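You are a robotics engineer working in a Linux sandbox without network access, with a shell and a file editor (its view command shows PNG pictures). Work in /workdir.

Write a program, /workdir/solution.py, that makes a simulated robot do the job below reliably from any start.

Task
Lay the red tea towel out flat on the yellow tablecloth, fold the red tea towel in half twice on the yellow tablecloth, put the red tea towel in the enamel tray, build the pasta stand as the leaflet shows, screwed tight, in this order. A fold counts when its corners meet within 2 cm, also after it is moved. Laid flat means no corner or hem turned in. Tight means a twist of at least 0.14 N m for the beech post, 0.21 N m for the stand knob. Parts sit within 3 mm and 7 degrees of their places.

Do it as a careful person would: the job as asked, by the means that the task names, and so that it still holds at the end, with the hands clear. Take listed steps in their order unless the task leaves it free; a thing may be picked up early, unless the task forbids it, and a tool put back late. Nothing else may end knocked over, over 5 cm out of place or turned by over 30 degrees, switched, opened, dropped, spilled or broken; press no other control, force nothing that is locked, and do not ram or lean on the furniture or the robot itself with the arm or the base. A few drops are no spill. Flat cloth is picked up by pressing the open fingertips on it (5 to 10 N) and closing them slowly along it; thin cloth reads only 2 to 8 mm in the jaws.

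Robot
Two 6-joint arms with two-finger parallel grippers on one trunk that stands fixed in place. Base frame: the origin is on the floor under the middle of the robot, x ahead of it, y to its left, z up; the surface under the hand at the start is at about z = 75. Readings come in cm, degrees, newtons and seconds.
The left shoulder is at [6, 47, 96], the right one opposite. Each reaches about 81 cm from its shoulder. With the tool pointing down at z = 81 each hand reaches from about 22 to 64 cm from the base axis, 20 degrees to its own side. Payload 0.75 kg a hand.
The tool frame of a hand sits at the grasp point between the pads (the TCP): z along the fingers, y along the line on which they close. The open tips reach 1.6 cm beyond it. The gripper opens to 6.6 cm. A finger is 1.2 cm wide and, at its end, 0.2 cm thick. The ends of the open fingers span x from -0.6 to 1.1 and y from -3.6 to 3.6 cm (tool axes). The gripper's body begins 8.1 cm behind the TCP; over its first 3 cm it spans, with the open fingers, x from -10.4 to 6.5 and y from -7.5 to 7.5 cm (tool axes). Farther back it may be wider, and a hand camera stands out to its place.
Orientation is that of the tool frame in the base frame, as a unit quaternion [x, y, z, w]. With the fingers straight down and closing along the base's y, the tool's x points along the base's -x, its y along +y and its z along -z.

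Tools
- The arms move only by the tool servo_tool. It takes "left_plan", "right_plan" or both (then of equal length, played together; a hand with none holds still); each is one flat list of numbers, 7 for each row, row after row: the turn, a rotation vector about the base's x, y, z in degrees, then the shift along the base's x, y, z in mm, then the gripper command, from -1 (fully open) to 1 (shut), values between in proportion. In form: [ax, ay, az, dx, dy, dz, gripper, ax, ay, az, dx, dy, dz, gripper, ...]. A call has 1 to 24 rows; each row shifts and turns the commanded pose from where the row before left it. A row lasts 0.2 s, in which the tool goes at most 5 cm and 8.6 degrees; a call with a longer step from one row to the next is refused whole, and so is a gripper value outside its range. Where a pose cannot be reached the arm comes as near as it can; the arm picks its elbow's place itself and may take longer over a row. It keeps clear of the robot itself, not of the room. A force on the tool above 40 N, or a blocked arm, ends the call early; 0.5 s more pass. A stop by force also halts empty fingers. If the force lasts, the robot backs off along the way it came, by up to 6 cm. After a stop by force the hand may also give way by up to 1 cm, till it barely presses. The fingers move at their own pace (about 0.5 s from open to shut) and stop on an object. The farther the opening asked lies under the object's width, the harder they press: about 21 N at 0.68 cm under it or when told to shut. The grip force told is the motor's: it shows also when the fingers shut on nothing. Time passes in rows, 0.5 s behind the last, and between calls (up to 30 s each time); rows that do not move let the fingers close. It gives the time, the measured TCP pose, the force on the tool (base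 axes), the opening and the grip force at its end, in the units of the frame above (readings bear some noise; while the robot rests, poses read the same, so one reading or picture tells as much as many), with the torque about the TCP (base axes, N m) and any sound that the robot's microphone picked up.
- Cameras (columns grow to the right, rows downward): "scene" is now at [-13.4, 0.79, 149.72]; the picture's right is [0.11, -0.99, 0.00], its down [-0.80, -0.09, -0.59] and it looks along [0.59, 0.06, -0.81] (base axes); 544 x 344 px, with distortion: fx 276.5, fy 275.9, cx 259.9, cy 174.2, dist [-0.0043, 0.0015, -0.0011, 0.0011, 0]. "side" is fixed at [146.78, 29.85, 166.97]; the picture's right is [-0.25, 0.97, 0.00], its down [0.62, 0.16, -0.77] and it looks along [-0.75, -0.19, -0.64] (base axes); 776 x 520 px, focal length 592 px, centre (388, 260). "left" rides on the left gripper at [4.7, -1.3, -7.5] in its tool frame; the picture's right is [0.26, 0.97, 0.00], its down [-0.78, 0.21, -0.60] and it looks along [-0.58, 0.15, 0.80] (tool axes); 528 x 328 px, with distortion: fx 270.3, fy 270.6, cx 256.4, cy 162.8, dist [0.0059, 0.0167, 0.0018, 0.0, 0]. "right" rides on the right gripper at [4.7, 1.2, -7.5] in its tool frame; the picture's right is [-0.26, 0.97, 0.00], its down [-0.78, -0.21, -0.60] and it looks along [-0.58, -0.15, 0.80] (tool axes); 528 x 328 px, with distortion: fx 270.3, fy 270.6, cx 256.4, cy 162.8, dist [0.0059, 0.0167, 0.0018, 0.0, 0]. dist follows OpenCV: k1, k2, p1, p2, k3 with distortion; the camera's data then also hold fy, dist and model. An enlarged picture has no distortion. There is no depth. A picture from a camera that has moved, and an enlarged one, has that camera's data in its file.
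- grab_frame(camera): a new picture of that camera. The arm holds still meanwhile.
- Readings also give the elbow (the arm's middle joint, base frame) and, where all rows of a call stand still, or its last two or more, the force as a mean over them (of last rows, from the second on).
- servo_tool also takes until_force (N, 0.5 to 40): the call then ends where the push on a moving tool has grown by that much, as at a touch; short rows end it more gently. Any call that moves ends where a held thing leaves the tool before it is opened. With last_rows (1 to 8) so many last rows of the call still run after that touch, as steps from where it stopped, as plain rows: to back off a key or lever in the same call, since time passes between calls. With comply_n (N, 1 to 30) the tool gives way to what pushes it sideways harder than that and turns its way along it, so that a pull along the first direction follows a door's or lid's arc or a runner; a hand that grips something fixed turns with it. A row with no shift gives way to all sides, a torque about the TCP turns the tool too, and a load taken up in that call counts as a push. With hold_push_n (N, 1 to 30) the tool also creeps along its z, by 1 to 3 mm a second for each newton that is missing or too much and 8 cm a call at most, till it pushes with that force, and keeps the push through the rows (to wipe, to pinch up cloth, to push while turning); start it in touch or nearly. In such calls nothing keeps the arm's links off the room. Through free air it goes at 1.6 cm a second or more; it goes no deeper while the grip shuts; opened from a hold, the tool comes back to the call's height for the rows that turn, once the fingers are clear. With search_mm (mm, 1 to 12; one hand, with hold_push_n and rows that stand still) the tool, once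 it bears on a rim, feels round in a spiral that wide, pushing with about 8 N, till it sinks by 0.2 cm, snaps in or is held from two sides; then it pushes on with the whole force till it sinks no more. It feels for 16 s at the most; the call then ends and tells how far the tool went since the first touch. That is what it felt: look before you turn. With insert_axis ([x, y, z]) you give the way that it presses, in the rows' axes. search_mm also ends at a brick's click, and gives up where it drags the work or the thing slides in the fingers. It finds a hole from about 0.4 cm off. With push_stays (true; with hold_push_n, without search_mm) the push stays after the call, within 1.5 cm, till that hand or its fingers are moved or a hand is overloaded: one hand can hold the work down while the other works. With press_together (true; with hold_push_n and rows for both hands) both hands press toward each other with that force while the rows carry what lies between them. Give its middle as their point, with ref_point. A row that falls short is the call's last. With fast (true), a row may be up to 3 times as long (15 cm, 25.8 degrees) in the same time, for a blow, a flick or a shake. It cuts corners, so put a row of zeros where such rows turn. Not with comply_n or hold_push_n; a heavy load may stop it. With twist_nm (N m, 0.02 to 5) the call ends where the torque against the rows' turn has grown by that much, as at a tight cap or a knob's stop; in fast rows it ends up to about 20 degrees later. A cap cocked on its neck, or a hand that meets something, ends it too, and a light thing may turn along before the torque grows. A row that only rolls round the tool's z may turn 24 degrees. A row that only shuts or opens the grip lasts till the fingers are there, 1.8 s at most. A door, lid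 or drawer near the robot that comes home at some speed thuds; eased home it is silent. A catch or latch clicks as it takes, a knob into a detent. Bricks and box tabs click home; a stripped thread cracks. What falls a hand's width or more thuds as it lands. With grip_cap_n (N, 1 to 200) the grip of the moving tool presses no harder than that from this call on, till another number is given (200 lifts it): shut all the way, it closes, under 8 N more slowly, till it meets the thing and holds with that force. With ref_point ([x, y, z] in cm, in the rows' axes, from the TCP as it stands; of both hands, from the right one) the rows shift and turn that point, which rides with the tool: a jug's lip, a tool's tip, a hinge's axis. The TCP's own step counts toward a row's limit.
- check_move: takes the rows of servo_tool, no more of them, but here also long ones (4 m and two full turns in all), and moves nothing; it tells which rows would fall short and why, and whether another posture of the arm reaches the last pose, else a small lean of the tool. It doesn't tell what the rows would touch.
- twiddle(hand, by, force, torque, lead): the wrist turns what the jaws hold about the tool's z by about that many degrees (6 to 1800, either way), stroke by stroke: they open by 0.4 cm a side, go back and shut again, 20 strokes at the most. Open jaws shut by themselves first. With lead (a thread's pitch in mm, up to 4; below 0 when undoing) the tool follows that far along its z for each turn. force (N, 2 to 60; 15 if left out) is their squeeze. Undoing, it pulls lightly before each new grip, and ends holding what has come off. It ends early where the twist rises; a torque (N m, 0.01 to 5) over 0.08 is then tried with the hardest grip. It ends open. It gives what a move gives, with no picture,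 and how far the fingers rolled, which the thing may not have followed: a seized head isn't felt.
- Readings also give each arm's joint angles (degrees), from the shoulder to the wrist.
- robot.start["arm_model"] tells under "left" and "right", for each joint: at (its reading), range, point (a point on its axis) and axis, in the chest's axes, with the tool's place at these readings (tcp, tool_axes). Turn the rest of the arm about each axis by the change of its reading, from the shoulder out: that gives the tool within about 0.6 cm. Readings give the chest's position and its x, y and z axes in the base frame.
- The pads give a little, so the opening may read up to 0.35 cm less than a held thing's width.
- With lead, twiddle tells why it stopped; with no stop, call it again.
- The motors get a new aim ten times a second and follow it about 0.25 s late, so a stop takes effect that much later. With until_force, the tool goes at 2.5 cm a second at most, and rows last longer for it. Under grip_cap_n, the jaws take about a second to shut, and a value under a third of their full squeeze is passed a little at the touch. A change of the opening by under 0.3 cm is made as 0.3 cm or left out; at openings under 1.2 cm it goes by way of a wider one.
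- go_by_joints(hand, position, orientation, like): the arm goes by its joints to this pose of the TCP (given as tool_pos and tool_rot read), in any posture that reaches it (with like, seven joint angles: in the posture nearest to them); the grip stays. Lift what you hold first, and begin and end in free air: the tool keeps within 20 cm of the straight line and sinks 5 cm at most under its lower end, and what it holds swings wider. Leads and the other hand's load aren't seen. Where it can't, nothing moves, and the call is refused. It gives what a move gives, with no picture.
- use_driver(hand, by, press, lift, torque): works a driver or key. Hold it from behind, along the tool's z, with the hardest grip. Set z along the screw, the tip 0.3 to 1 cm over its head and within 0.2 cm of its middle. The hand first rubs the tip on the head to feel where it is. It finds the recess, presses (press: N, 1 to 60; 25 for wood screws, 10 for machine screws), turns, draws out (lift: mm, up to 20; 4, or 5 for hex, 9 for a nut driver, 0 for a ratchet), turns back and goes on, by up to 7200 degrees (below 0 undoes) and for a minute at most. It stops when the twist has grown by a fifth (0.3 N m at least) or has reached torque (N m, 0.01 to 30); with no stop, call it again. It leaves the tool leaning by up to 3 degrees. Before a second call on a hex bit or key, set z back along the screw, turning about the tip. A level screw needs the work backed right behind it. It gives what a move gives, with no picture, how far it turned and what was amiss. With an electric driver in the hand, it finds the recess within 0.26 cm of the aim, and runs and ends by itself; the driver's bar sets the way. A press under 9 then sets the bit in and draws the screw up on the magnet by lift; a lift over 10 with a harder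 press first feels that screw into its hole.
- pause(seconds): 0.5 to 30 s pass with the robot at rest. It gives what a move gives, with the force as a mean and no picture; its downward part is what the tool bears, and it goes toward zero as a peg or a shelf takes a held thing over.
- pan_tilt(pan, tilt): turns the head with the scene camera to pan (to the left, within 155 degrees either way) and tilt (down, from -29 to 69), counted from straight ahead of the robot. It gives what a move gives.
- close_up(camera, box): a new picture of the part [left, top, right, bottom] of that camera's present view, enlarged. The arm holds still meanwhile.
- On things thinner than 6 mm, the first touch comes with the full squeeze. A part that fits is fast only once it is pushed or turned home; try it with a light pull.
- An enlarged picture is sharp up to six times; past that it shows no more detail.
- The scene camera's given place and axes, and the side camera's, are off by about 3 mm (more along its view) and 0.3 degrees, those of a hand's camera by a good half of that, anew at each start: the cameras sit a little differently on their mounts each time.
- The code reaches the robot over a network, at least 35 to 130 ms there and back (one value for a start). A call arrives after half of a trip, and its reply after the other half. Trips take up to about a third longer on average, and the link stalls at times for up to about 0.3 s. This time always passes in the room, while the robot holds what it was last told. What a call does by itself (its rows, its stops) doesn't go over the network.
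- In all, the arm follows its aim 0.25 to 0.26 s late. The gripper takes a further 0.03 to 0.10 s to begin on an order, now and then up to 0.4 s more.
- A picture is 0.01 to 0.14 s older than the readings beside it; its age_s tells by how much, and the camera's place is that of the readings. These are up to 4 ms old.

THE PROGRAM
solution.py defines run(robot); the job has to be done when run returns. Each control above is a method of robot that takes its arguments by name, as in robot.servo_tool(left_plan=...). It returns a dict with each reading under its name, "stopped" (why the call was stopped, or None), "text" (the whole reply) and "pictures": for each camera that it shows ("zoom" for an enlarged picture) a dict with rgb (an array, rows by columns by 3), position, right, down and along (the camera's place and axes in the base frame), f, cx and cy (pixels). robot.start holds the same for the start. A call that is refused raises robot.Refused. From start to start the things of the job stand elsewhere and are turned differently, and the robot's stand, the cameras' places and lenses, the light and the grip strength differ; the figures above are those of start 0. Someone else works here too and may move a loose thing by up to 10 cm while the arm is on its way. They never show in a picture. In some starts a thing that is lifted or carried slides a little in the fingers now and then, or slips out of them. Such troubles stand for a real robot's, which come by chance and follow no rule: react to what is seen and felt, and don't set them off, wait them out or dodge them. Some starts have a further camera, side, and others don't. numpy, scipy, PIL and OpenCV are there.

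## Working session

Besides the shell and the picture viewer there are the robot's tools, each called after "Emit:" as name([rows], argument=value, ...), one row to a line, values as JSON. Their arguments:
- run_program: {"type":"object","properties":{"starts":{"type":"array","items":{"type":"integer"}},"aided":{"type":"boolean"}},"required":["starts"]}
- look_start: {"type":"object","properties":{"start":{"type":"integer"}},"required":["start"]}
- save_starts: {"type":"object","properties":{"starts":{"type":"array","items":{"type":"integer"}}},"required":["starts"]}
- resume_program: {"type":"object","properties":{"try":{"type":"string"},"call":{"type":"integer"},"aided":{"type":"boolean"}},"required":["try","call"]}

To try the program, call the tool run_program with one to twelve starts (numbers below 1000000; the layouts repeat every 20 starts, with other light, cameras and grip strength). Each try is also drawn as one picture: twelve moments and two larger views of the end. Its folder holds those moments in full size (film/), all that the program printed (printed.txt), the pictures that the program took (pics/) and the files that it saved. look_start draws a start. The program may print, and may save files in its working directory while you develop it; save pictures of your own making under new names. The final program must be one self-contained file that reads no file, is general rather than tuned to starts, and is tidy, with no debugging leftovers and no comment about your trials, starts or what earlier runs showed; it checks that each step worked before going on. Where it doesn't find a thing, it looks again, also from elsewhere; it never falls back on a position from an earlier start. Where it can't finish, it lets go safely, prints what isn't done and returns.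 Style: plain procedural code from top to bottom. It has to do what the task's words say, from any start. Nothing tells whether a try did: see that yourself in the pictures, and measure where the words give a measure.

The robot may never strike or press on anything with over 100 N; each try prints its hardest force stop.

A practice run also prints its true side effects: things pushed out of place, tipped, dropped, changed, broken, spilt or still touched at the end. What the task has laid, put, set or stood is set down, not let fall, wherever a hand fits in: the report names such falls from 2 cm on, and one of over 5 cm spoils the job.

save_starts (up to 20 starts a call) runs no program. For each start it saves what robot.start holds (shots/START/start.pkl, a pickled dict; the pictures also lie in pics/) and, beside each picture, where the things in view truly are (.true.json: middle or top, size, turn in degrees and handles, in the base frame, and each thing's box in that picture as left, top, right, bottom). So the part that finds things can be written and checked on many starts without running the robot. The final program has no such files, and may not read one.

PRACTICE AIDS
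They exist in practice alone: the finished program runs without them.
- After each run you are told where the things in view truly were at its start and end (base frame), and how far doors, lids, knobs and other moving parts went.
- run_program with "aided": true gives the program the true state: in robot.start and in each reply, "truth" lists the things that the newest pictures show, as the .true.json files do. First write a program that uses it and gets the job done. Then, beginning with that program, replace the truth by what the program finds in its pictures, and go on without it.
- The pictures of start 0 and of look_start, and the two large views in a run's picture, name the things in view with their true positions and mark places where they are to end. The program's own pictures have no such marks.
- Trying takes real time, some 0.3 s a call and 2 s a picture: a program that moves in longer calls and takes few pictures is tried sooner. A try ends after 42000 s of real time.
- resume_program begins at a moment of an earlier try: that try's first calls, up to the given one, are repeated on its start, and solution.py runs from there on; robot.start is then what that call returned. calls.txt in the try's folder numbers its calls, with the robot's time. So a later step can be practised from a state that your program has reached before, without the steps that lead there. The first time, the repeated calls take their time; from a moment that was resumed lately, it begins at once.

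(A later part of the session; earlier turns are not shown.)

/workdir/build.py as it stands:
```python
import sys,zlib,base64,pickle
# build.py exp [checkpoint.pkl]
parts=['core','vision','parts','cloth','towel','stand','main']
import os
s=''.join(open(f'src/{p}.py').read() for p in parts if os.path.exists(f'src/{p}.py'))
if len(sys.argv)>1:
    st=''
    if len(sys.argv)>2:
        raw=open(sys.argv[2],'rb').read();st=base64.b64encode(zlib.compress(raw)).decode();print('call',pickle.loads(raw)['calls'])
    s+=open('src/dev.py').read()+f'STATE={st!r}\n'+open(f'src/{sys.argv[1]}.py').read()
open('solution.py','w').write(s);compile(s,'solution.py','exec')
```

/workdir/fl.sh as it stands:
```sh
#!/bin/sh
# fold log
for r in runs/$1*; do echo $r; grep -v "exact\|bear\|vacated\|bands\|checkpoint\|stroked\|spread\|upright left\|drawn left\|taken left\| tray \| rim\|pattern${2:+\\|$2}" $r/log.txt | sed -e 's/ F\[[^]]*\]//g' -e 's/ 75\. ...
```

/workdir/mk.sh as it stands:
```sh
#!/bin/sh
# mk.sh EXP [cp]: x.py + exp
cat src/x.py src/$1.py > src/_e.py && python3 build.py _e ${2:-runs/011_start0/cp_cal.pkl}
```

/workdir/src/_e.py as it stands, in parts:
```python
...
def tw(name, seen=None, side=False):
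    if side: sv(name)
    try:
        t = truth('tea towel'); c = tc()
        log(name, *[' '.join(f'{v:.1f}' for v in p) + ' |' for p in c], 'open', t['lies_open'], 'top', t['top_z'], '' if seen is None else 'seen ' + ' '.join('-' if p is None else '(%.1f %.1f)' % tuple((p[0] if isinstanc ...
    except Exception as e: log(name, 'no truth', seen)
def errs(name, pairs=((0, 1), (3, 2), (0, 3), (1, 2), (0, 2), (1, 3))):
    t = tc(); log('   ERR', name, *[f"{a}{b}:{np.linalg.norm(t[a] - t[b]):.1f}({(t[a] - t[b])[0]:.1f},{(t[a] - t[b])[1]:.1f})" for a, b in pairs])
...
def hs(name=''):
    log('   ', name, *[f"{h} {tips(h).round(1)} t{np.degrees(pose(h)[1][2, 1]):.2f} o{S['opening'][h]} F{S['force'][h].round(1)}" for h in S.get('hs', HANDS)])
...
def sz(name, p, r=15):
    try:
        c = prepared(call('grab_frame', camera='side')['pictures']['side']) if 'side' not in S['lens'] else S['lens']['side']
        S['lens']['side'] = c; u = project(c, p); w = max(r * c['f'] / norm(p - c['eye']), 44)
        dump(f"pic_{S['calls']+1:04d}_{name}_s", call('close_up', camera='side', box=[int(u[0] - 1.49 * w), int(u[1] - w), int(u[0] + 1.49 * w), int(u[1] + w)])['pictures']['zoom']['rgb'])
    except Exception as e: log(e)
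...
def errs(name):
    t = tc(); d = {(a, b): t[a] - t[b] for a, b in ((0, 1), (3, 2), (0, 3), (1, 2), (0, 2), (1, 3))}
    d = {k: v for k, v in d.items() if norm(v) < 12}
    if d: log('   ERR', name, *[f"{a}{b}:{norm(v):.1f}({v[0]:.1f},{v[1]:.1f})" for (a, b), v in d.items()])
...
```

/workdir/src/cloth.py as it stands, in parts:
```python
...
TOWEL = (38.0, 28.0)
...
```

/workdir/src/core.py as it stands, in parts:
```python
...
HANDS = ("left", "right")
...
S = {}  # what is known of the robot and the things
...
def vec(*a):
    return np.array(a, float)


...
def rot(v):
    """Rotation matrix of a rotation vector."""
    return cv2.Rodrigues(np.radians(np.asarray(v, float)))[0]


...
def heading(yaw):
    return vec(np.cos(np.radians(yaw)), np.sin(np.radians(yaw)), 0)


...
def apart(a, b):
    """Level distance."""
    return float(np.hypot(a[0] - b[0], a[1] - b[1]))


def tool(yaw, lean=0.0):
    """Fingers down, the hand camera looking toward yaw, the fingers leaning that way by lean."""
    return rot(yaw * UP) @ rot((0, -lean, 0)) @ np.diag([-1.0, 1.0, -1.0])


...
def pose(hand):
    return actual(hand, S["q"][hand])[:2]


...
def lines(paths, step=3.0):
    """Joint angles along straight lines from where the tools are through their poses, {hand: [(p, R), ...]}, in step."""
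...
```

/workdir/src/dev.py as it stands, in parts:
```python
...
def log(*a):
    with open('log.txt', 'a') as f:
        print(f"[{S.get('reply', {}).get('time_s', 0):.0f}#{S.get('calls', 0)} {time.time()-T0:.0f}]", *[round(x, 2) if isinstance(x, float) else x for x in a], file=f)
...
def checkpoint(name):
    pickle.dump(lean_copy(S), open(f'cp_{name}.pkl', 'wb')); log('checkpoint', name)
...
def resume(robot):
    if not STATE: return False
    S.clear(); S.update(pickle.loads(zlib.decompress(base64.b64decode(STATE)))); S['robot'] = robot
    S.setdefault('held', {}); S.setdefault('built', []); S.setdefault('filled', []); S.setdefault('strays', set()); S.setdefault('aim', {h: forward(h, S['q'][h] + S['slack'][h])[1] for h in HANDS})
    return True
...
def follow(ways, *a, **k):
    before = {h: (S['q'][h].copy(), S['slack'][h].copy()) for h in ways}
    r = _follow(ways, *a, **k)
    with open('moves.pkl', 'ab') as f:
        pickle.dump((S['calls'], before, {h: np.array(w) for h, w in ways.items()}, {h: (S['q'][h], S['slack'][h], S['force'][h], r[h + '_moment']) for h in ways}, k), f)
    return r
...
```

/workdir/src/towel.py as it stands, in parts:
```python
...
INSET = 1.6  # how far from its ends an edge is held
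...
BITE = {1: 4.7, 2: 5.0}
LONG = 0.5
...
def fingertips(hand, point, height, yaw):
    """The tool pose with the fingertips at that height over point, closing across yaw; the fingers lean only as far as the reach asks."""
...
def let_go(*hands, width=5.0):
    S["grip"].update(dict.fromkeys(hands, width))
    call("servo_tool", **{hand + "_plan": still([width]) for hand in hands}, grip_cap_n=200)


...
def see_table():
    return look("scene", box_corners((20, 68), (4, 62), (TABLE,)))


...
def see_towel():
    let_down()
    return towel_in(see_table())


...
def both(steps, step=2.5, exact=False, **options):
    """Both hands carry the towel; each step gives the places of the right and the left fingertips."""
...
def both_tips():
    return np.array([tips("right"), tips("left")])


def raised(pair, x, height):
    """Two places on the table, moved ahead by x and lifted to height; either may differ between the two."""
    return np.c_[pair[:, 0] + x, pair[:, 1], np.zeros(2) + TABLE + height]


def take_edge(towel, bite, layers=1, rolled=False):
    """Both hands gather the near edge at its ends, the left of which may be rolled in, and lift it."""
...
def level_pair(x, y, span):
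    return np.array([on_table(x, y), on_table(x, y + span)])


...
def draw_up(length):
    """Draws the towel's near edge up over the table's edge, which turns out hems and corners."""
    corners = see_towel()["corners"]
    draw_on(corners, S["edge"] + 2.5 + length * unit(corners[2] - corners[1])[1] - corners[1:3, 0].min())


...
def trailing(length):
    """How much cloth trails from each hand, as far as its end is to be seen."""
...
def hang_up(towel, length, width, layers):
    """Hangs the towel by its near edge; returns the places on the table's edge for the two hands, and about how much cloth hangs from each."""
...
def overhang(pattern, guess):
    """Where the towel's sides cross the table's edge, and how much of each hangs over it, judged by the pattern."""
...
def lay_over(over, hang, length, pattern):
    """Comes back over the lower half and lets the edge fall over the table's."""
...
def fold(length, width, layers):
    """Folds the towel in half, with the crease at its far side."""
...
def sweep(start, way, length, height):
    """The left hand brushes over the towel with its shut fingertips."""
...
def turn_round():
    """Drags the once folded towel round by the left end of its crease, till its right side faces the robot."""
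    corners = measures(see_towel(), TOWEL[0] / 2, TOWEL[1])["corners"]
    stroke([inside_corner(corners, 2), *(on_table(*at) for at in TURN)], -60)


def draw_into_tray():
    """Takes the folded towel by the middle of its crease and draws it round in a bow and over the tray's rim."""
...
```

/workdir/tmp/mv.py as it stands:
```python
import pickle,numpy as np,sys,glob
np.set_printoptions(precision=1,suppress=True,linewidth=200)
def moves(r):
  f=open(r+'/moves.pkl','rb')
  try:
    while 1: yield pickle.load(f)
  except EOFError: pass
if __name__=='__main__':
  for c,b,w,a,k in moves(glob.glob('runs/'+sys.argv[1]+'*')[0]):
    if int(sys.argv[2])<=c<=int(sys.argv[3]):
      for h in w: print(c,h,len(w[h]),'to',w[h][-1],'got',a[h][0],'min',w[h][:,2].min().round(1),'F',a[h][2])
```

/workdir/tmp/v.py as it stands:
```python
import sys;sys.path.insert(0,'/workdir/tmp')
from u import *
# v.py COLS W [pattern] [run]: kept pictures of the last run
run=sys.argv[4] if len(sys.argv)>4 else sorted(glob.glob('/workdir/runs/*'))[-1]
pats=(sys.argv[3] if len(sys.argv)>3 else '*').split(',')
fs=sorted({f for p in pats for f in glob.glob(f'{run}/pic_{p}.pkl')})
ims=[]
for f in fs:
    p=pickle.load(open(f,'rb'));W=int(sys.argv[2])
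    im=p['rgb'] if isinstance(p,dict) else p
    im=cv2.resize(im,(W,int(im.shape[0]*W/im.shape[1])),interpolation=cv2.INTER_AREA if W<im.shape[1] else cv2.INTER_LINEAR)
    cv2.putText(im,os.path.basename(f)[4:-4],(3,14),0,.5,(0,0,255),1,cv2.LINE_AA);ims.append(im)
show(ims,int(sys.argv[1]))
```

```bash
cd /workdir && python3 - <<'E'
import sys; sys.path.append('tmp'); from ed import F
with F('towel') as f:
    f.rep('LONG = 0.5\n','LONG = 0.5\nSLACK = 2.6\n')
    f.rep('def fingertips(hand, point, height, yaw):','def fingertips(hand, point, height, yaw, tilt=0.0):')
    f.rep(' * (1 < height < 15)\n',' * (1 < height < 15 and not tilt)\n')
    f.rep('R = rot(lean * heading(toward - 90)) @ tool(yaw)','R = rot((0, tilt, 0)) @ rot(lean * heading(toward - 90)) @ tool(yaw)')
    f.rep('(height < 1)\n','(height < 1 or tilt > 0)\n')
    f.rep('def both(steps, step=2.5, exact=False, **options):','def both(steps, step=2.5, exact=False, tilts=0.0, **options):')
    f.rep('''S["twist"][hand]) for pair in steps]
             for k''','''S["twist"][hand], tilt)
                    for pair, tilt in zip(steps, np.broadcast_to(tilts, len(steps)))] for k''')
    f.fn('lay_over','''def lay_over(over, hang, length, pattern):
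    """Comes back over the lower half and lets the edge fall over the table's."""
    top = hang - length / 2 - SLACK
    both([raised(both_tips(), S["edge"] + length / 2 - over + 0.3 * top - both_tips()[:, 0], top)], 1.5, rest=2)
    sides, over = overhang(pattern, over + 0.3)
    hs('upright'); tw('upright'); log('OVER', over, 'sides', sides[:, 1], 'hang', hang)
    inset = max(INSET - 1, (apart(*sides) - apart(*both_tips())) / 2)
    pair = sides + np.outer((inset, -inset), heading(90))
    way = [(np.maximum(length / 2 - over - back * top, -0.5), np.maximum(height * top, 1.4)) for back, height, _ in map(heading, (80, 50, 25, 0))]
    both([raised(pair, *at) for at in way], 1.5, tilts=(1, 12, 22, 30))
    hs('low'); tw('low'); sz('a', pair.mean(0), 15)
    both([raised(pair, -0.5, 1.1)], 1.0, True, 33)
    hs('over'); see_table(); tw('over'); sz('a', pair.mean(0), 15)
    let_go(*HANDS, width=2.2)
    tw('open'); sz('a', pair.mean(0), 15)
    follow(lines({hand: [(pose(hand)[0] + vec(-1.6, 0, 0.8), pose(hand)[1])] for hand in HANDS}, 0.8))
    hs('push'); tw('push'); sz('a', pair.mean(0), 15)
    follow(lines({hand: [(pose(hand)[0] + by, pose(hand)[1]) for by in (vec(0.3, 0, 3), vec(2, 0, 8))] for hand in HANDS}, 2.5), rest=0)
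''')
    s=f.s; i=s.index('def sweep('); j=s.index('def turn_round'); f.s=s[:i]+s[j:]
E
cat > src/e34.py <<'E'

def run(robot):
    resume(robot)
    try:
        fold(*TOWEL, 1); draw_up(19); c = see_towel()['corners']; errs('end'); checkpoint('fold1')
    except Failed as e: log('FAILED', e)
E
./mk.sh e34 runs/076_start3/cp_flat.pkl
```

```text
call 127
```

Emit:
resume_program(try="076_start3", call=127, aided=true)

```text
start 3: the program ran to its end; ended at 309 s after 59 calls; force stops 0; side effects: towel tray was pushed out of place; picture: runs/087_start3/film.png
truly, at the start (base frame, cm): red tea towel middle [46.3, 26.5, 75.9], its own corners [[29.9, 33.9, 75.1], [28.1, 20.8, 75.1], [63.4, 20.1, 75.1], [61.7, 34.9, 75.1]], 51% lying open; yellow tablecloth top [58.6, 16.1, 75.0], turned -90.0 degrees; towel tray top [41.3, 52.3, 75.4], turned -93.0 degrees; marble foot middle [50.1, 3.1, 77.6], turned -90.0 degrees; walnut hub middle [34.6, 5.1, 77.0], turned -90.0 degrees; brass washer middle [49.1, -12.9, 76.9], turned -90.0 degrees; drying rod middle [36.1, -2.4, 77.1], turned -90.0 degrees; drying rod middle [36.1, -6.2, 77.1], turned -90.0 degrees; drying rod middle [36.1, -10.0, 77.1], turned -90.0 degrees; drying rod middle [36.1, -13.8, 77.1], turned -90.0 degrees; drying rod middle [36.1, -17.6, 77.1], turned -90.0 degrees; drying rod middle [36.1, -21.4, 77.1], turned -90.0 degrees; drying rod middle [36.1, -25.2, 77.1], turned -90.0 degrees; drying rod middle [36.1, -29.0, 77.1], turned -90.0 degrees; beech post middle [55.6, -17.8, 77.7], turned 0.0 degrees; stand knob middle [49.1, -20.9, 77.4], turned -90.0 degrees
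truly, at the end (base frame, cm): red tea towel middle [34.8, 26.6, 75.2], its own corners [[25.5, 40.4, 75.1], [25.3, 13.4, 75.4], [25.4, 13.7, 75.1], [27.1, 41.1, 75.1]], 50% lying open; yellow tablecloth top [58.6, 16.1, 75.0], turned -90.0 degrees; towel tray top [46.1, 59.1, 75.4], turned -91.0 degrees; marble foot middle [50.1, 3.1, 77.6], turned -90.0 degrees; walnut hub middle [34.6, 5.1, 77.0], turned -90.0 degrees; brass washer middle [49.1, -12.9, 76.9], turned -90.0 degrees; drying rod middle [36.1, -2.4, 77.1], turned -90.0 degrees; drying rod middle [36.1, -6.2, 77.1], turned -90.0 degrees; drying rod middle [36.1, -10.0, 77.1], turned -90.0 degrees; drying rod middle [36.1, -13.8, 77.1], turned -90.0 degrees; drying rod middle [36.1, -17.6, 77.1], turned -90.0 degrees; drying rod middle [36.1, -21.4, 77.1], turned -90.0 degrees; drying rod middle [36.1, -25.2, 77.1], turned -90.0 degrees; drying rod middle [36.1, -29.0, 77.1], turned -90.0 degrees; beech post middle [55.6, -17.8, 77.7], turned 0.0 degrees; stand knob middle [49.1, -20.9, 77.4], turned -90.0 degrees
```

```bash
cd /workdir && ./fl.sh 087 | tail -n +4; python3 tmp/v.py 2 640 '*_s'
```

```text
#137 sides [37.24 28.17 36.14 27.65] 0.51 0.93
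#144 pinched left [27.7 39.7 75. ] o0.36 right [28.6 16. 75.2] o0.3
#147 taken 24.1 15.2 81.8|55.7 13.9| 55.3 42.0| 22.8 42.0 81.4| 
#147 hang [32.95 33.41]
#152 hang left [ 24.2 42.2 111.2] o0.27 right [ 24.3 17.5 111.1] o0.27
#152 hang 25.1 16.4 111.6|24.8 15.2 78.1|26.1 42.2 77.3|24.8 44.2 111.2| 
#159 drawn 47.5 15.2 83.8|21.0 13.2 71.1|21.8 41.0 69.4|48.0 43.0 83.6| 
#159 over [4.4 5.4] goal 4.52 sides [13.4 40.8]
#161 drawn 47.5 15.2 83.8|21.2 13.2 71.1|21.7 41.0 69.4|48.8 43.0 83.6| 
#161 over [4.3 5.3] goal 4.52 sides [13.4 40.8]
#163 drawn 47.4 15.2 83.8|20.4 13.7 72.0|20.3 41.6 71.4|49.6 42.9 83.7| 
#163 over [3.6 4. ] goal 4.52 sides [13.8 41.2]
#165 upright 41.2 15.2 86.2|20.5 13.7 71.9|21.1 41.6 71.1|41.0 42.9 87.1| 
#165 OVER [3.6 4.1] sides [13.8 41.4] hang [32.75 33.21]
#166 low left [24.4 39.9 76.7] o0.27 right [25.4 15.2 77.5] o0.27
#166 low 26.7 14.1 78.2|20.8 13.8 71.5|21.1 41.6 71.2|24.7 42.0 77.0| 
#169 over left [20.9 39.8 76.2] o0.27 right [20.8 15.4 76.1] o0.27
#170 over 22.2 14.3 76.9|20.2 14.6 70.2|21.1 41.8 71.1|21.3 42.0 76.6| 
#172 open 19.0 14.1 72.9|19.8 14.4 70.5|20.9 41.9 71.2|20.5 41.5 77.1| 
#174 push left [19.3 40. 77.1] o2.16 right [19.3 15.2 76.3] o2.19
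#174 push 21.1 13.4 71.4|21.9 14.4 69.2|21.4 42.0 70.9|21.5 41.0 69.5| 
#178 seen 21.0 14.2 69.2|21.8 14.3 69.2|21.3 42.0 70.9|21.0 41.0 69.5| seen (21.2 14.2) (33.2 12.5) (34.4 41.0) (21.0 40.4)
#186 seen 25.7 13.7| 25.8 13.9| 27.5 41.4| 25.9 40.6| seen (25.1 13.7) (42.9 12.1) (45.0 40.2) (25.9 41.0)
#186 ERR end 01:0.4(-0.1,-0.3) 32:1.7(-1.6,-0.7)
```

View /workdir/tmp/m.png

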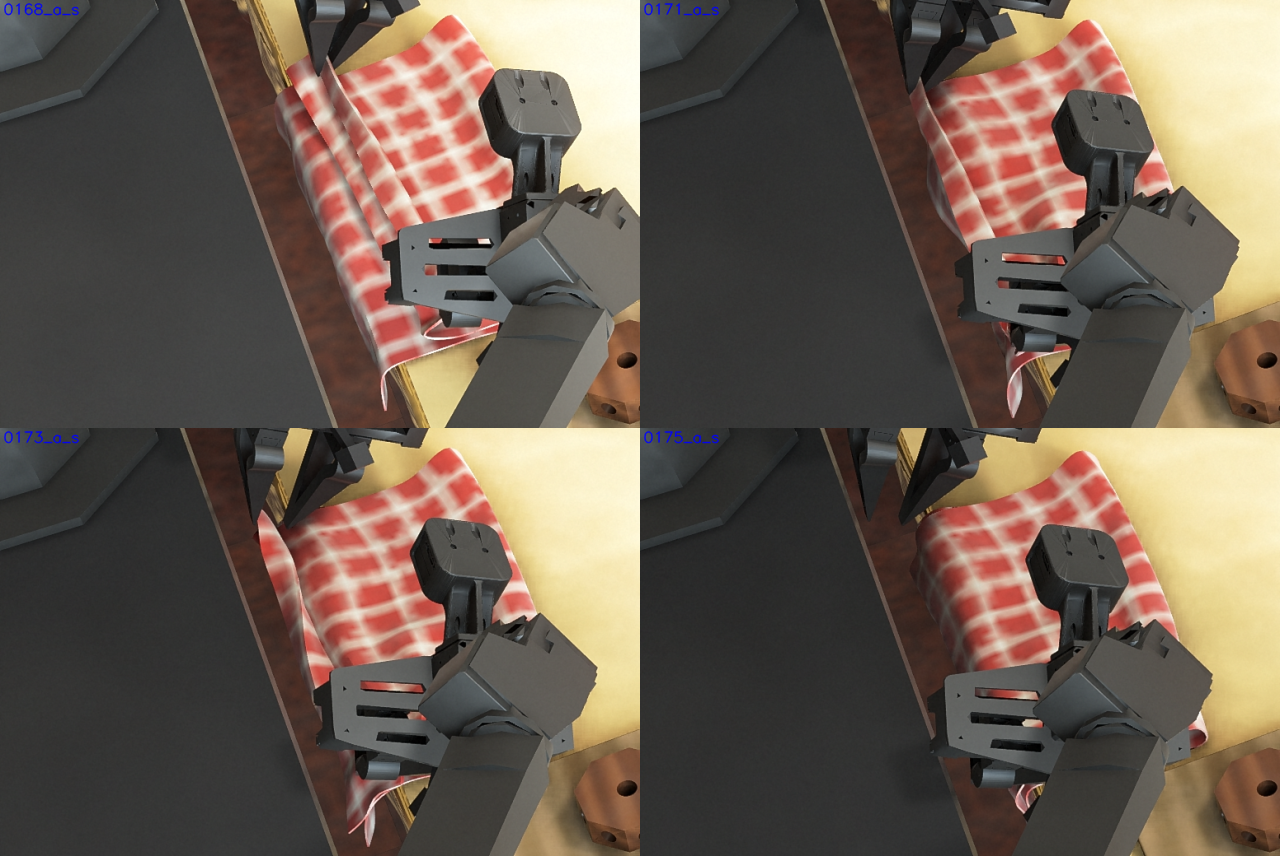

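```bash
cd /workdir; python3 - <<'E'
import sys; sys.path.append('tmp'); from ed import F
with F('towel') as f:
    f.rep('LONG = 0.5\n','OVER = 5.3\n')
    f.rep('''    goal = np.mean(length - hang) - LONG
''','''    goal, hang = OVER, hang - vec(0.6, 0)
''')
    f.rep('(18, 1.2))','(18, 0.7))')
    f.rep('over = goal + 0.9','over = goal + 0.5')
    f.rep('pull.max() < 0.6','pull.max() < 0.9')
    f.rep("hs('low'); tw('low'); sz('a', pair.mean(0), 15)","hs('low'); tw('low')")
    f.rep("both([raised(pair, -0.5, 1.1)], 1.0, True, 33)","both([raised(pair, np.clip(length - hang - over, -1.2, 0), 1.1)], 1.0, True, 33)")
    f.rep("hs('over'); see_table(); tw('over'); sz('a', pair.mean(0), 15)","hs('over'); tw('over')")
    f.rep("    tw('open'); sz('a', pair.mean(0), 15)\n","")
    f.rep("hs('push'); tw('push'); sz('a', pair.mean(0), 15)","hs('push'); tw('push')")
E
cat > src/e34.py <<'E'
LIMIT = 1200
def run(robot):
    resume(robot)
    try:
        fold(*TOWEL, 1); draw_up(19); c = see_towel()['corners']; errs('F1'); sz('f1', c.mean(0), 15); checkpoint('fold1')
        turn_round(); c = see_towel()['corners']; errs('TURNED'); checkpoint('turned')
        fold(28, 19, 2); draw_up(14); c = see_towel()['corners']; errs('F2'); sz('f2', c.mean(0), 12); checkpoint('fold2')
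        draw_into_tray()
    except Failed as e: log('FAILED', e)
E
./mk.sh e34 runs/076_start3/cp_flat.pkl
```

```text
call 127
```

Emit:
resume_program(try="076_start3", call=127, aided=true)

```text
start 3: the program ran to its end; ended at 304 s after 49 calls; force stops 0; side effects: towel tray was pushed out of place; picture: runs/088_start3/film.png
truly, at the start (base frame, cm): red tea towel middle [46.3, 26.5, 75.9], its own corners [[29.9, 33.9, 75.1], [28.1, 20.8, 75.1], [63.4, 20.1, 75.1], [61.7, 34.9, 75.1]], 51% lying open; yellow tablecloth top [58.6, 16.1, 75.0], turned -90.0 degrees; towel tray top [41.3, 52.3, 75.4], turned -93.0 degrees; marble foot middle [50.1, 3.1, 77.6], turned -90.0 degrees; walnut hub middle [34.6, 5.1, 77.0], turned -90.0 degrees; brass washer middle [49.1, -12.9, 76.9], turned -90.0 degrees; drying rod middle [36.1, -2.4, 77.1], turned -90.0 degrees; drying rod middle [36.1, -6.2, 77.1], turned -90.0 degrees; drying rod middle [36.1, -10.0, 77.1], turned -90.0 degrees; drying rod middle [36.1, -13.8, 77.1], turned -90.0 degrees; drying rod middle [36.1, -17.6, 77.1], turned -90.0 degrees; drying rod middle [36.1, -21.4, 77.1], turned -90.0 degrees; drying rod middle [36.1, -25.2, 77.1], turned -90.0 degrees; drying rod middle [36.1, -29.0, 77.1], turned -90.0 degrees; beech post middle [55.6, -17.8, 77.7], turned 0.0 degrees; stand knob middle [49.1, -20.9, 77.4], turned -90.0 degrees
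truly, at the end (base frame, cm): red tea towel middle [34.2, 23.9, 75.4], its own corners [[23.6, 35.8, 75.1], [26.1, 11.9, 75.5], [24.9, 11.3, 75.4], [25.2, 37.9, 75.1]], 51% lying open; yellow tablecloth top [58.6, 16.1, 75.0], turned -90.0 degrees; towel tray top [46.1, 59.1, 75.4], turned -91.0 degrees; marble foot middle [50.1, 3.1, 77.6], turned -90.0 degrees; walnut hub middle [34.6, 5.1, 77.0], turned -90.0 degrees; brass washer middle [49.1, -12.9, 76.9], turned -90.0 degrees; drying rod middle [36.1, -2.4, 77.1], turned -90.0 degrees; drying rod middle [36.1, -6.2, 77.1], turned -90.0 degrees; drying rod middle [36.1, -10.0, 77.1], turned -90.0 degrees; drying rod middle [36.1, -13.8, 77.1], turned -90.0 degrees; drying rod middle [36.1, -17.6, 77.1], turned -90.0 degrees; drying rod middle [36.1, -21.4, 77.1], turned -90.0 degrees; drying rod middle [36.1, -25.2, 77.1], turned -90.0 degrees; drying rod middle [36.1, -29.0, 77.1], turned -90.0 degrees; beech post middle [55.6, -17.8, 77.7], turned 0.0 degrees; stand knob middle [49.1, -20.9, 77.4], turned -90.0 degrees
```

```bash
cd /workdir && ./fl.sh 088 'hang left\|low \| hang 2\| taken\|upright' | tail -n +4; python3 tmp/v.py 2 640 '*_s'
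```

```text
#137 sides [37.24 28.11 36.21 27.88] 0.49 0.93
#144 pinched left [27.6 39.7 74.9] o0.27 right [28.7 16.7 75.3] o0.24
#147 hang [32.96 33.4 ]
#155 drawn 46.8 15.4 82.9|20.7 10.8 70.9|21.7 38.6 69.2|47.9 39.5 83.6| 
#155 over [4.7 5.7] goal 5.3 sides [11. 38.4]
#157 OVER [4.8 5.7] sides [11. 38.4] hang [32.76 33.2 ]
#160 over left [20.3 35.2 76.1] o0.27 right [21.2 14.1 76. ] o0.24
#160 over 22.1 13.2 76.2|21.6 11.2 69.4|21.9 38.6 69.2|20.7 37.0 76.3| 
#162 push left [18.8 35.1 77. ] o2.16 right [19.5 13.9 76.4] o2.16
#162 push 18.8 12.8 75.9|21.7 11.1 69.1|21.8 38.9 69.3|21.7 35.6 68.0| 
#165 seen 20.0 11.9 71.0|21.8 11.1 69.1|21.9 38.9 69.3|21.8 35.8 68.0| seen (21.1 11.1) (35.1 10.5) (33.1 38.3) (21.6 37.7)
#173 seen 26.5 12.2 75.5|25.3 11.6| 25.6 38.1| 24.0 36.0| seen (24.7 12.1) (44.5 10.1) (43.1 38.1) (23.4 35.4)
#173 ERR F1 01:1.3(1.2,0.6) 32:2.6(-1.6,-2.1)
#176 seen 26.5 12.2 75.5|25.3 11.6| 25.6 38.1| 24.0 36.0| seen (24.6 11.8) (44.5 10.1) (43.1 38.1) (23.4 35.4)
#176 sides [20.01 28.01 19.91 23.64] 2.12 0.93
#176 ERR now 01:1.3(1.2,0.6) 32:2.6(-1.6,-2.1)
#176 FAILED the towel does not lie evenly
```

View /workdir/tmp/m.png

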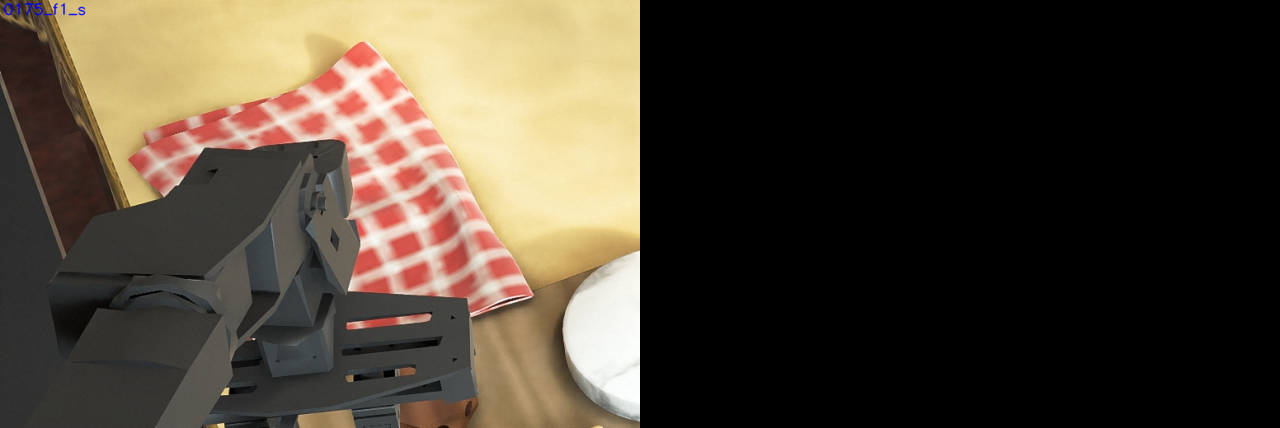

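```bash
cd /workdir; python3 - <<'E'
import sys; sys.path.append('tmp'); from ed import F
with F('towel') as f:
    f.rep('hang - vec(0.6, 0)','hang - vec(1.2, 0)')
    f.rep("np.clip(length - hang - over, -1.2, 0)","np.clip(length - hang + 0.6 - over, -1.2, 0)")
    f.rep('''    both([raised(held, -back / 2, 4.5), raised(held, -back, 6)], 1.2, True)
''','''    both([raised(held, -back / 2, 4.5), raised(held, -back, 6)], 1.2, True)
    return apart(*held)
''')
    f.fn('hang_up','''def hang_up(towel, length, layers):
    """Hangs the towel by its near edge; returns the places on the table's edge for the two hands, and about how much cloth hangs from each."""
    pair = level_pair(-0.5, 3.2 + INSET, take_edge(towel, BITE[layers], layers) + 0.8)
    hang = trailing(length)
    both([raised(pair, 6, 0.45 * hang), raised(pair, 6, 0.75 * hang), raised(pair, 3, hang + 3)], 3)
    hs('hang'); tw('hang', None, 0)
    return pair, hang
''')
    f.rep('hang_up(towel, length, width, layers)','hang_up(towel, length, layers)')
E
./mk.sh e34 runs/076_start3/cp_flat.pkl
```

```text
call 127
```

Emit:
resume_program(try="076_start3", call=127, aided=true)

```text
start 3: the program ran to its end; ended at 306 s after 51 calls; force stops 0; side effects: towel tray was pushed out of place; picture: runs/089_start3/film.png
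truly, at the start (base frame, cm): red tea towel middle [46.3, 26.5, 75.9], its own corners [[29.9, 33.9, 75.1], [28.1, 20.8, 75.1], [63.4, 20.1, 75.1], [61.7, 34.9, 75.1]], 51% lying open; yellow tablecloth top [58.6, 16.1, 75.0], turned -90.0 degrees; towel tray top [41.3, 52.3, 75.4], turned -93.0 degrees; marble foot middle [50.1, 3.1, 77.6], turned -90.0 degrees; walnut hub middle [34.6, 5.1, 77.0], turned -90.0 degrees; brass washer middle [49.1, -12.9, 76.9], turned -90.0 degrees; drying rod middle [36.1, -2.4, 77.1], turned -90.0 degrees; drying rod middle [36.1, -6.2, 77.1], turned -90.0 degrees; drying rod middle [36.1, -10.0, 77.1], turned -90.0 degrees; drying rod middle [36.1, -13.8, 77.1], turned -90.0 degrees; drying rod middle [36.1, -17.6, 77.1], turned -90.0 degrees; drying rod middle [36.1, -21.4, 77.1], turned -90.0 degrees; drying rod middle [36.1, -25.2, 77.1], turned -90.0 degrees; drying rod middle [36.1, -29.0, 77.1], turned -90.0 degrees; beech post middle [55.6, -17.8, 77.7], turned 0.0 degrees; stand knob middle [49.1, -20.9, 77.4], turned -90.0 degrees
truly, at the end (base frame, cm): red tea towel middle [35.4, 24.4, 75.3], its own corners [[22.6, 36.7, 75.1], [24.9, 11.8, 75.4], [29.0, 11.6, 75.1], [28.7, 38.4, 75.1]], 56% lying open; yellow tablecloth top [58.6, 16.1, 75.0], turned -90.0 degrees; towel tray top [46.1, 59.1, 75.4], turned -91.0 degrees; marble foot middle [50.1, 3.1, 77.6], turned -90.0 degrees; walnut hub middle [34.6, 5.1, 77.0], turned -90.0 degrees; brass washer middle [49.1, -12.9, 76.9], turned -90.0 degrees; drying rod middle [36.1, -2.4, 77.1], turned -90.0 degrees; drying rod middle [36.1, -6.2, 77.1], turned -90.0 degrees; drying rod middle [36.1, -10.0, 77.1], turned -90.0 degrees; drying rod middle [36.1,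 -13.8, 77.1], turned -90.0 degrees; drying rod middle [36.1, -17.6, 77.1], turned -90.0 degrees; drying rod middle [36.1, -21.4, 77.1], turned -90.0 degrees; drying rod middle [36.1, -25.2, 77.1], turned -90.0 degrees; drying rod middle [36.1, -29.0, 77.1], turned -90.0 degrees; beech post middle [55.6, -17.8, 77.7], turned 0.0 degrees; stand knob middle [49.1, -20.9, 77.4], turned -90.0 degrees
```

```bash
cd /workdir && ./fl.sh 089 'hang left\|low \| taken\|upright\|push left' | tail -n +4; python3 tmp/v.py 3 430 '*_s'
```

```text
#137 sides [37.18 27.88 36.4 28.05] 0.49 0.93
#144 pinched left [27.6 40.3 74.9] o0.3 right [28.7 16.8 75.2] o0.42
#147 hang [32.55 33.28]
#148 hang 25.3 16.9 110.8|35.5 15.2 82.3|26.7 35.0 77.2|25.1 42.1 110.9| 
#154 drawn 45.7 15.8 82.6|21.3 10.6 74.5|20.3 38.5 72.0|47.8 42.1 83.6| 
#154 over [4.5 6.2] goal 5.3 sides [10.8 38.2]
#156 drawn 45.9 15.8 82.6|22.0 10.9| 20.7 39.0 73.7|48.7 42.1 83.5| 
#156 over [3.6 4.8] goal 5.3 sides [11. 39.]
#158 OVER [3.6 4.8] sides [11. 39.] hang [32.35 33.08]
#161 over left [21.1 37.3 76.1] o0.27 right [21.4 12.7 76. ] o0.27
#161 over 22.3 11.9 76.1|21.6 11.1 74.7|20.6 39.0 73.7|21.5 38.8 76.2| 
#163 push 19.4 12.3 75.7|21.4 10.9 74.6|21.2 39.0 73.2|22.2 36.5 67.8| 
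#166 seen 20.4 10.9 70.7|21.5 10.9 74.5|21.2 39.0 73.2|22.2 36.6 67.9| seen (21.1 10.8) (37.1 11.1) (34.5 38.7) (22.0 38.4)
#175 seen 25.3 12.1| 29.4 11.8| 29.1 38.6| 23.0 37.0| seen (25.1 11.5) (45.7 10.9) (43.9 38.4) (22.9 35.6)
#175 ERR F1 01:4.1(-4.1,0.2) 32:6.3(-6.1,-1.7)
#178 seen 25.3 12.1| 29.4 11.8| 29.1 38.6| 23.0 37.0| seen (25.0 11.7) (45.6 10.8) (43.9 38.4) (22.9 35.6)
#178 sides [20.6 27.7 21.18 24.09] 0.61 1.01
#178 ERR now 01:4.1(-4.1,0.2) 32:6.3(-6.1,-1.7)
#178 FAILED the towel does not lie evenly
```

View /workdir/tmp/m.png

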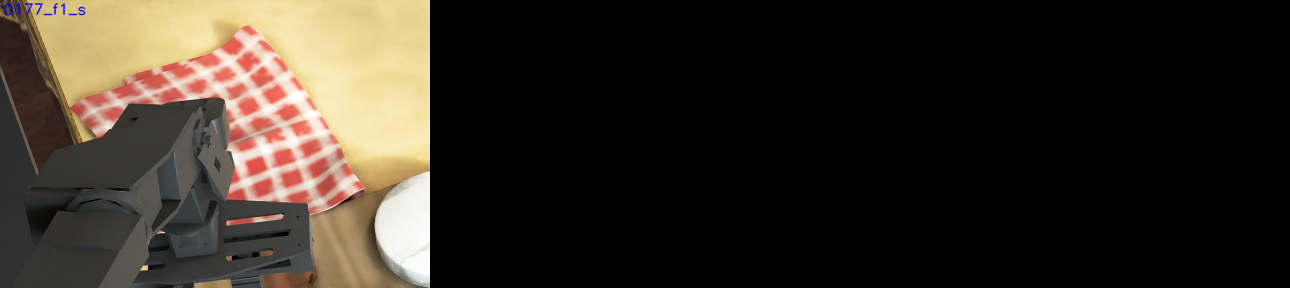

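```bash
cd /workdir && for r in 087 088 089; do grep "pinched\|taken\|hang left\| hang 2\|drawn\|spread" runs/$r*/log.txt | sed -e 's/^\[[0-9]*\(#[0-9]*\) [0-9]*\]/\1/' -e 's/  */ /g' -e 's/ *open [0-9.]* top [0-9.]*//' | head -12 | cut -c1-150; echo; done; python3 tmp/mv.py 089 146 150
```

```text
#144 pinched left [27.7 39.7 75. ] t-0.01 o0.36 F[-5.8 0.5 8.4] right [28.6 16. 75.2] t-0.46 o0.3 F[-3.8 -5.3 8.6]
#147 taken left [22.4 39.8 81.1] t7.97 o0.27 F[ 0.4 0.1 -4.3] right [23.2 16.1 80.7] t-7.10 o0.27 F[-0.4 -1.3 -3.4]
#147 taken 24.1 15.2 81.8 | 55.7 13.9 75.1 | 55.3 42.0 75.1 | 22.8 42.0 81.4 | 
#149 spread left [ 24.3 39.5 111.2] t-0.15 o0.27 F[ 3.7 -2. 1.9] right [ 24.4 17.5 111.1] t-12.50 o0.27 F[ 0.7 -1. -3.6]
#150 spread left [ 24.2 40.5 111.2] t-0.27 o0.27 F[ 3.5 -1.6 2.3] right [ 24.4 17.5 111.1] t-12.50 o0.27 F[ 0.5 -0.1 -3.3]
#151 spread left [ 24.2 41.4 111.3] t-0.50 o0.27 F[ 4.3 -1.7 2.6] right [ 24.4 17.5 111.1] t-12.50 o0.27 F[ 0.7 -1.4 -3.8]
#152 spread left [ 24.2 42.2 111.2] t-0.22 o0.27 F[ 3.8 -3.5 2.5] right [ 24.3 17.5 111.1] t-12.53 o0.27 F[-0.5 1.7 -3.9]
#152 hang left [ 24.2 42.2 111.2] t-0.22 o0.27 F[ 3.8 -3.5 2.5] right [ 24.3 17.5 111.1] t-12.53 o0.27 F[-0.5 1.7 -3.9]
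#152 hang 25.1 16.4 111.6 | 24.8 15.2 78.1 | 26.1 42.2 77.3 | 24.8 44.2 111.2 | 
#159 drawn left [47.4 40.8 83.5] t0.12 o0.27 F[ 0.4 -1. -4.1] right [47. 16.3 83.4] t-25.14 o0.27 F[-5.5 -9.7 1. ]
#159 drawn 47.5 15.2 83.8 | 21.0 13.2 71.1 | 21.8 41.0 69.4 | 48.0 43.0 83.6 | 
#161 drawn left [48.2 40.7 83.4] t-0.19 o0.27 F[-5.5 -0.5 0. ] right [47.1 16.3 83.3] t-23.79 o0.27 F[ -5.7 -10. 1.1]

#144 pinched left [27.6 39.7 74.9] t0.44 o0.27 F[-8.2 0.4 16.4] right [28.7 16.7 75.3] t0.30 o0.24 F[-5.4 -7.9 9.4]
#147 taken left [22.2 39.8 81.1] t7.68 o0.27 F[ 0. 1.3 -5. ] right [23.5 16.8 81.1] t-7.83 o0.27 F[-0.1 -2.4 -2.7]
#147 taken 24.4 15.9 81.3 | 55.9 14.3 75.1 | 55.2 42.2 75.1 | 22.6 41.6 81.2 | 
#149 spread left [ 24.3 39.6 111.1] t0.18 o0.27 F[ 2.3 -1.6 1.1] right [ 24.3 17.5 110.8] t-12.14 o0.27 F[2. 5.9 0.4]
#149 hang left [ 24.3 39.6 111.1] t0.18 o0.27 F[ 2.3 -1.6 1.1] right [ 24.3 17.5 110.8] t-12.14 o0.27 F[2. 5.9 0.4]
#149 hang 25.2 16.6 110.6 | 26.9 13.8 78.2 | 25.6 40.0 77.0 | 25.0 41.4 111.0 | 
#155 drawn left [47.2 37.7 83.5] t0.01 o0.27 F[ 1.9 -0.8 -3.6] right [46. 16.2 83.1] t-22.57 o0.27 F[ -5.2 -11. 1.4]
#155 drawn 46.8 15.4 82.9 | 20.7 10.8 70.9 | 21.7 38.6 69.2 | 47.9 39.5 83.6 | 

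#144 pinched left [27.6 40.3 74.9] t0.38 o0.3 F[-7.1 0.4 15.2] right [28.7 16.8 75.2] t-0.36 o0.42 F[-1. 2.4 5.5]
#147 taken left [22.2 40.4 81.1] t8.69 o0.27 F[ 0.8 -0.1 -5.2] right [23.5 16.9 80.7] t-7.34 o0.27 F[-0.4 -1.1 -3.3]
#147 taken 24.4 16.1 80.8 | 55.3 13.7 75.1 | 55.2 41.5 75.1 | 22.7 42.0 81.2 | 
#148 hang left [ 24.4 40.6 111.1] t0.17 o0.27 F[ 0.6 -0.9 -3.4] right [ 24.4 17.6 111.2] t-12.10 o0.27 F[2.1 9.1 2.4]
#148 hang 25.3 16.9 110.8 | 35.5 15.2 82.3 | 26.7 35.0 77.2 | 25.1 42.1 110.9 | 
#154 drawn left [47.1 40.5 83.5] t-0.01 o0.27 F[ 0.3 -6.9 -3.6] right [44.9 16.4 83. ] t-19.88 o0.27 F[-5.9 -4.6 1.1]
#154 drawn 45.7 15.8 82.6 | 21.3 10.6 74.5 | 20.3 38.5 72.0 | 47.8 42.1 83.6 | 
#156 drawn left [48. 40.5 83.4] t-0.27 o0.27 F[-6.3 -5.7 0.4] right [45.1 16.5 82.9] t-18.46 o0.27 F[-5.3 -4. 0.5]
#156 drawn 45.9 15.8 82.6 | 22.0 10.9 75.1 | 20.7 39.0 73.7 | 48.7 42.1 83.5 | 

146 right 8 to [ 75.8  56.5  46.3  -2.2  50.9 -18. ] got [ 75.8  57.7  44.4  -2.8  52.2 -17.6] min 46.3 F [-0.4 -1.1 -3.3]
146 left 8 to [ 24.5  -6.2 149.7  -3.9  43.9 113.3] got [ 24.5  -6.6 149.8  -4.2  43.9 114. ] min 149.6 F [ 0.8 -0.1 -5.2]
148 right 12 to [ 75.   31.5  45.6  -2.4  52.6 -16.2] got [ 75.3  35.8  37.1  -2.9  55.8 -15.9] min 43.1 F [2.1 9.1 2.4]
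148 left 12 to [ 22.1 -30.8 105.6  -4.1 102.5 108. ] got [ 21.7 -30.4 105.4  -3.8 102.4 107.1] min 105.6 F [ 0.6 -0.9 -3.4]
149 right 14 to [ 79.3  45.2  41.7  -2.2  64.8 -12. ] got [ 79.5  42.7  46.3  -1.9  62.4 -12.2] min 39.1 F [-2.2 -0.1 -0.3]
149 left 14 to [ 29.3 -42.2 139.6  -4.1  79.9 115.3] got [ 30.  -41.7 139.6  -3.3  79.8 116.2] min 107.1 F [-0.5 -5.7  1.4]
150 right 1 to [ 79.3  45.2  41.7  -2.2  64.8 -12. ] got [ 79.4  45.3  41.6  -2.3  65.  -11.9] min 41.7 F [-2.1 -7.1 -2.8]
150 left 1 to [ 29.3 -42.2 139.6  -4.1  79.9 115.3] got [ 29.3 -42.9 139.6  -4.1  80.  115.3] min 139.6 F [ 3.5 -7.6  0.3]
```

```bash
cd /workdir; python3 - <<'E'
import sys; sys.path.append('tmp'); from ed import F
with F('towel') as f:
    f.rep('goal, hang = OVER, hang - vec(1.2, 0)','goal = OVER')
    f.rep('''    return apart(*held)
''','')
    f.fn('hang_up','''def hang_up(towel, length, width, layers):
    """Hangs the towel by its near edge; returns the places on the table's edge for the two hands, and about how much cloth hangs from each."""
    take_edge(towel, BITE[layers], layers)
    hang, pair = trailing(length) - vec(0.7, 0), level_pair(-0.5, 3.7 + INSET, width - 2 * INSET + 0.3)
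    both([raised(pair, 6, 0.45 * hang), raised(pair, 8, 0.8 * hang)], 3, rest=0)
    both([raised(pair, 7, hang + 1), raised(pair, 3, hang + 3)], 1.2, True, rest=5)
    hs('hang'); tw('hang', None, 0)
    return pair, hang
''')
    f.rep('hang_up(towel, length, layers)','hang_up(towel, length, width, layers)')
    f.rep('''hang - goal - 6)], 1.5, True)
''','''hang - goal - 6)], 1.5, True)
    hs('dip'); tw('dip')
''')
E
./mk.sh e34 runs/076_start3/cp_flat.pkl
```

```text
call 127
```

Emit:
resume_program(try="076_start3", call=127, aided=true)

```text
start 3: the program ran to its end; ended at 310 s after 52 calls; force stops 0; side effects: towel tray was pushed out of place; picture: runs/090_start3/film.png
truly, at the start (base frame, cm): red tea towel middle [46.3, 26.5, 75.9], its own corners [[29.9, 33.9, 75.1], [28.1, 20.8, 75.1], [63.4, 20.1, 75.1], [61.7, 34.9, 75.1]], 51% lying open; yellow tablecloth top [58.6, 16.1, 75.0], turned -90.0 degrees; towel tray top [41.3, 52.3, 75.4], turned -93.0 degrees; marble foot middle [50.1, 3.1, 77.6], turned -90.0 degrees; walnut hub middle [34.6, 5.1, 77.0], turned -90.0 degrees; brass washer middle [49.1, -12.9, 76.9], turned -90.0 degrees; drying rod middle [36.1, -2.4, 77.1], turned -90.0 degrees; drying rod middle [36.1, -6.2, 77.1], turned -90.0 degrees; drying rod middle [36.1, -10.0, 77.1], turned -90.0 degrees; drying rod middle [36.1, -13.8, 77.1], turned -90.0 degrees; drying rod middle [36.1, -17.6, 77.1], turned -90.0 degrees; drying rod middle [36.1, -21.4, 77.1], turned -90.0 degrees; drying rod middle [36.1, -25.2, 77.1], turned -90.0 degrees; drying rod middle [36.1, -29.0, 77.1], turned -90.0 degrees; beech post middle [55.6, -17.8, 77.7], turned 0.0 degrees; stand knob middle [49.1, -20.9,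 77.4], turned -90.0 degrees
truly, at the end (base frame, cm): red tea towel middle [36.1, 23.3, 75.4], its own corners [[22.0, 34.5, 74.9], [27.2, 9.1, 76.5], [31.3, 9.8, 76.2], [28.5, 37.2, 75.1]], 57% lying open; yellow tablecloth top [58.6, 16.1, 75.0], turned -90.0 degrees; towel tray top [46.1, 59.1, 75.4], turned -91.0 degrees; marble foot middle [50.1, 3.1, 77.6], turned -90.0 degrees; walnut hub middle [34.6, 5.1, 77.0], turned -90.0 degrees; brass washer middle [49.1, -12.9, 76.9], turned -90.0 degrees; drying rod middle [36.1, -2.4, 77.1], turned -90.0 degrees; drying rod middle [36.1, -6.2, 77.1], turned -90.0 degrees; drying rod middle [36.1, -10.0, 77.1], turned -90.0 degrees; drying rod middle [36.1, -13.8, 77.1], turned -90.0 degrees; drying rod middle [36.1, -17.6, 77.1], turned -90.0 degrees; drying rod middle [36.1, -21.4, 77.1], turned -90.0 degrees; drying rod middle [36.1, -25.2, 77.1], turned -90.0 degrees; drying rod middle [36.1, -29.0, 77.1], turned -90.0 degrees; beech post middle [55.6, -17.8, 77.7], turned 0.0 degrees; stand knob middle [49.1, -20.9, 77.4], turned -90.0 degrees
```

```bash
cd /workdir && ./fl.sh 090 'low \| taken\|upright\|push left' | tail -n +4; python3 tmp/v.py 3 430 '*_s'
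```

```text
#137 sides [37.18 27.88 36.4 28.05] 0.49 0.93
#144 pinched left [27.6 40.3 74.9] o0.3 right [28.7 16.8 75.2] o0.42
#147 hang [32.47 33.26]
#150 hang left [ 24.2 41.7 111.4] o0.27 right [ 24.2 16.8 109.4] o0.27
#150 hang 25.2 16.1 109.0|27.0 12.8 80.2|27.5 37.2 77.9|24.9 42.8 111.2| 
#152 dip left [19.1 42.1 96.9] o0.27 right [19.2 16.7 95.2] o0.27
#152 dip 20.1 15.9 95.2|21.4 10.7 66.3|21.4 37.1 62.8|19.8 42.6 96.7| 
#156 drawn 46.3 16.1 82.3|21.7 9.9 74.7|21.5 37.8 71.3|47.6 42.5 83.3| 
#156 over [4.3 6.4] goal 5.3 sides [10.2 37.8]
#158 drawn 46.3 16.1 82.1|22.1 10.1 74.9|20.5 37.9 72.1|48.7 42.4 83.4| 
#158 over [3.8 6. ] goal 5.3 sides [10.2 37.8]
#160 OVER [3.7 5.9] sides [10.2 38. ] hang [31.57 33.06]
#163 over left [20.7 37. 76.2] o0.27 right [21.4 11.5 76. ] o0.27
#163 over 22.2 10.7 76.1|21.9 10.2 74.8|20.1 38.0 72.6|21.1 37.5 76.3| 
#165 push 19.4 10.8 75.7|21.7 9.9 74.6|21.6 37.9 71.4|21.6 34.4 65.2| 
#168 seen 20.6 9.3 71.1|21.8 9.9 74.6|21.5 37.9 71.4|21.6 34.6 65.4| seen (21.1 9.3) (37.1 11.0) (32.1 38.3) (21.3 36.8)
#176 seen 27.6 9.3 76.5|31.7 10.1 76.2|28.9 37.5| 22.4 34.8 74.9| seen (27.8 9.3) (48.2 10.7) (43.1 37.7) (22.4 32.6)
#176 ERR F1 01:4.2(-4.1,-0.7) 32:7.0(-6.5,-2.7)
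#179 seen 27.6 9.3 76.5|31.7 10.1 76.2|28.9 37.5| 22.4 34.8 74.9| seen (27.8 9.2) (48.1 10.7) (43.1 37.7) (22.4 32.6)
#179 sides [20.38 27.45 21.29 23.96] 1.22 1.04
#179 ERR now 01:4.2(-4.1,-0.7) 32:7.0(-6.5,-2.7)
#179 FAILED the towel does not lie evenly
```

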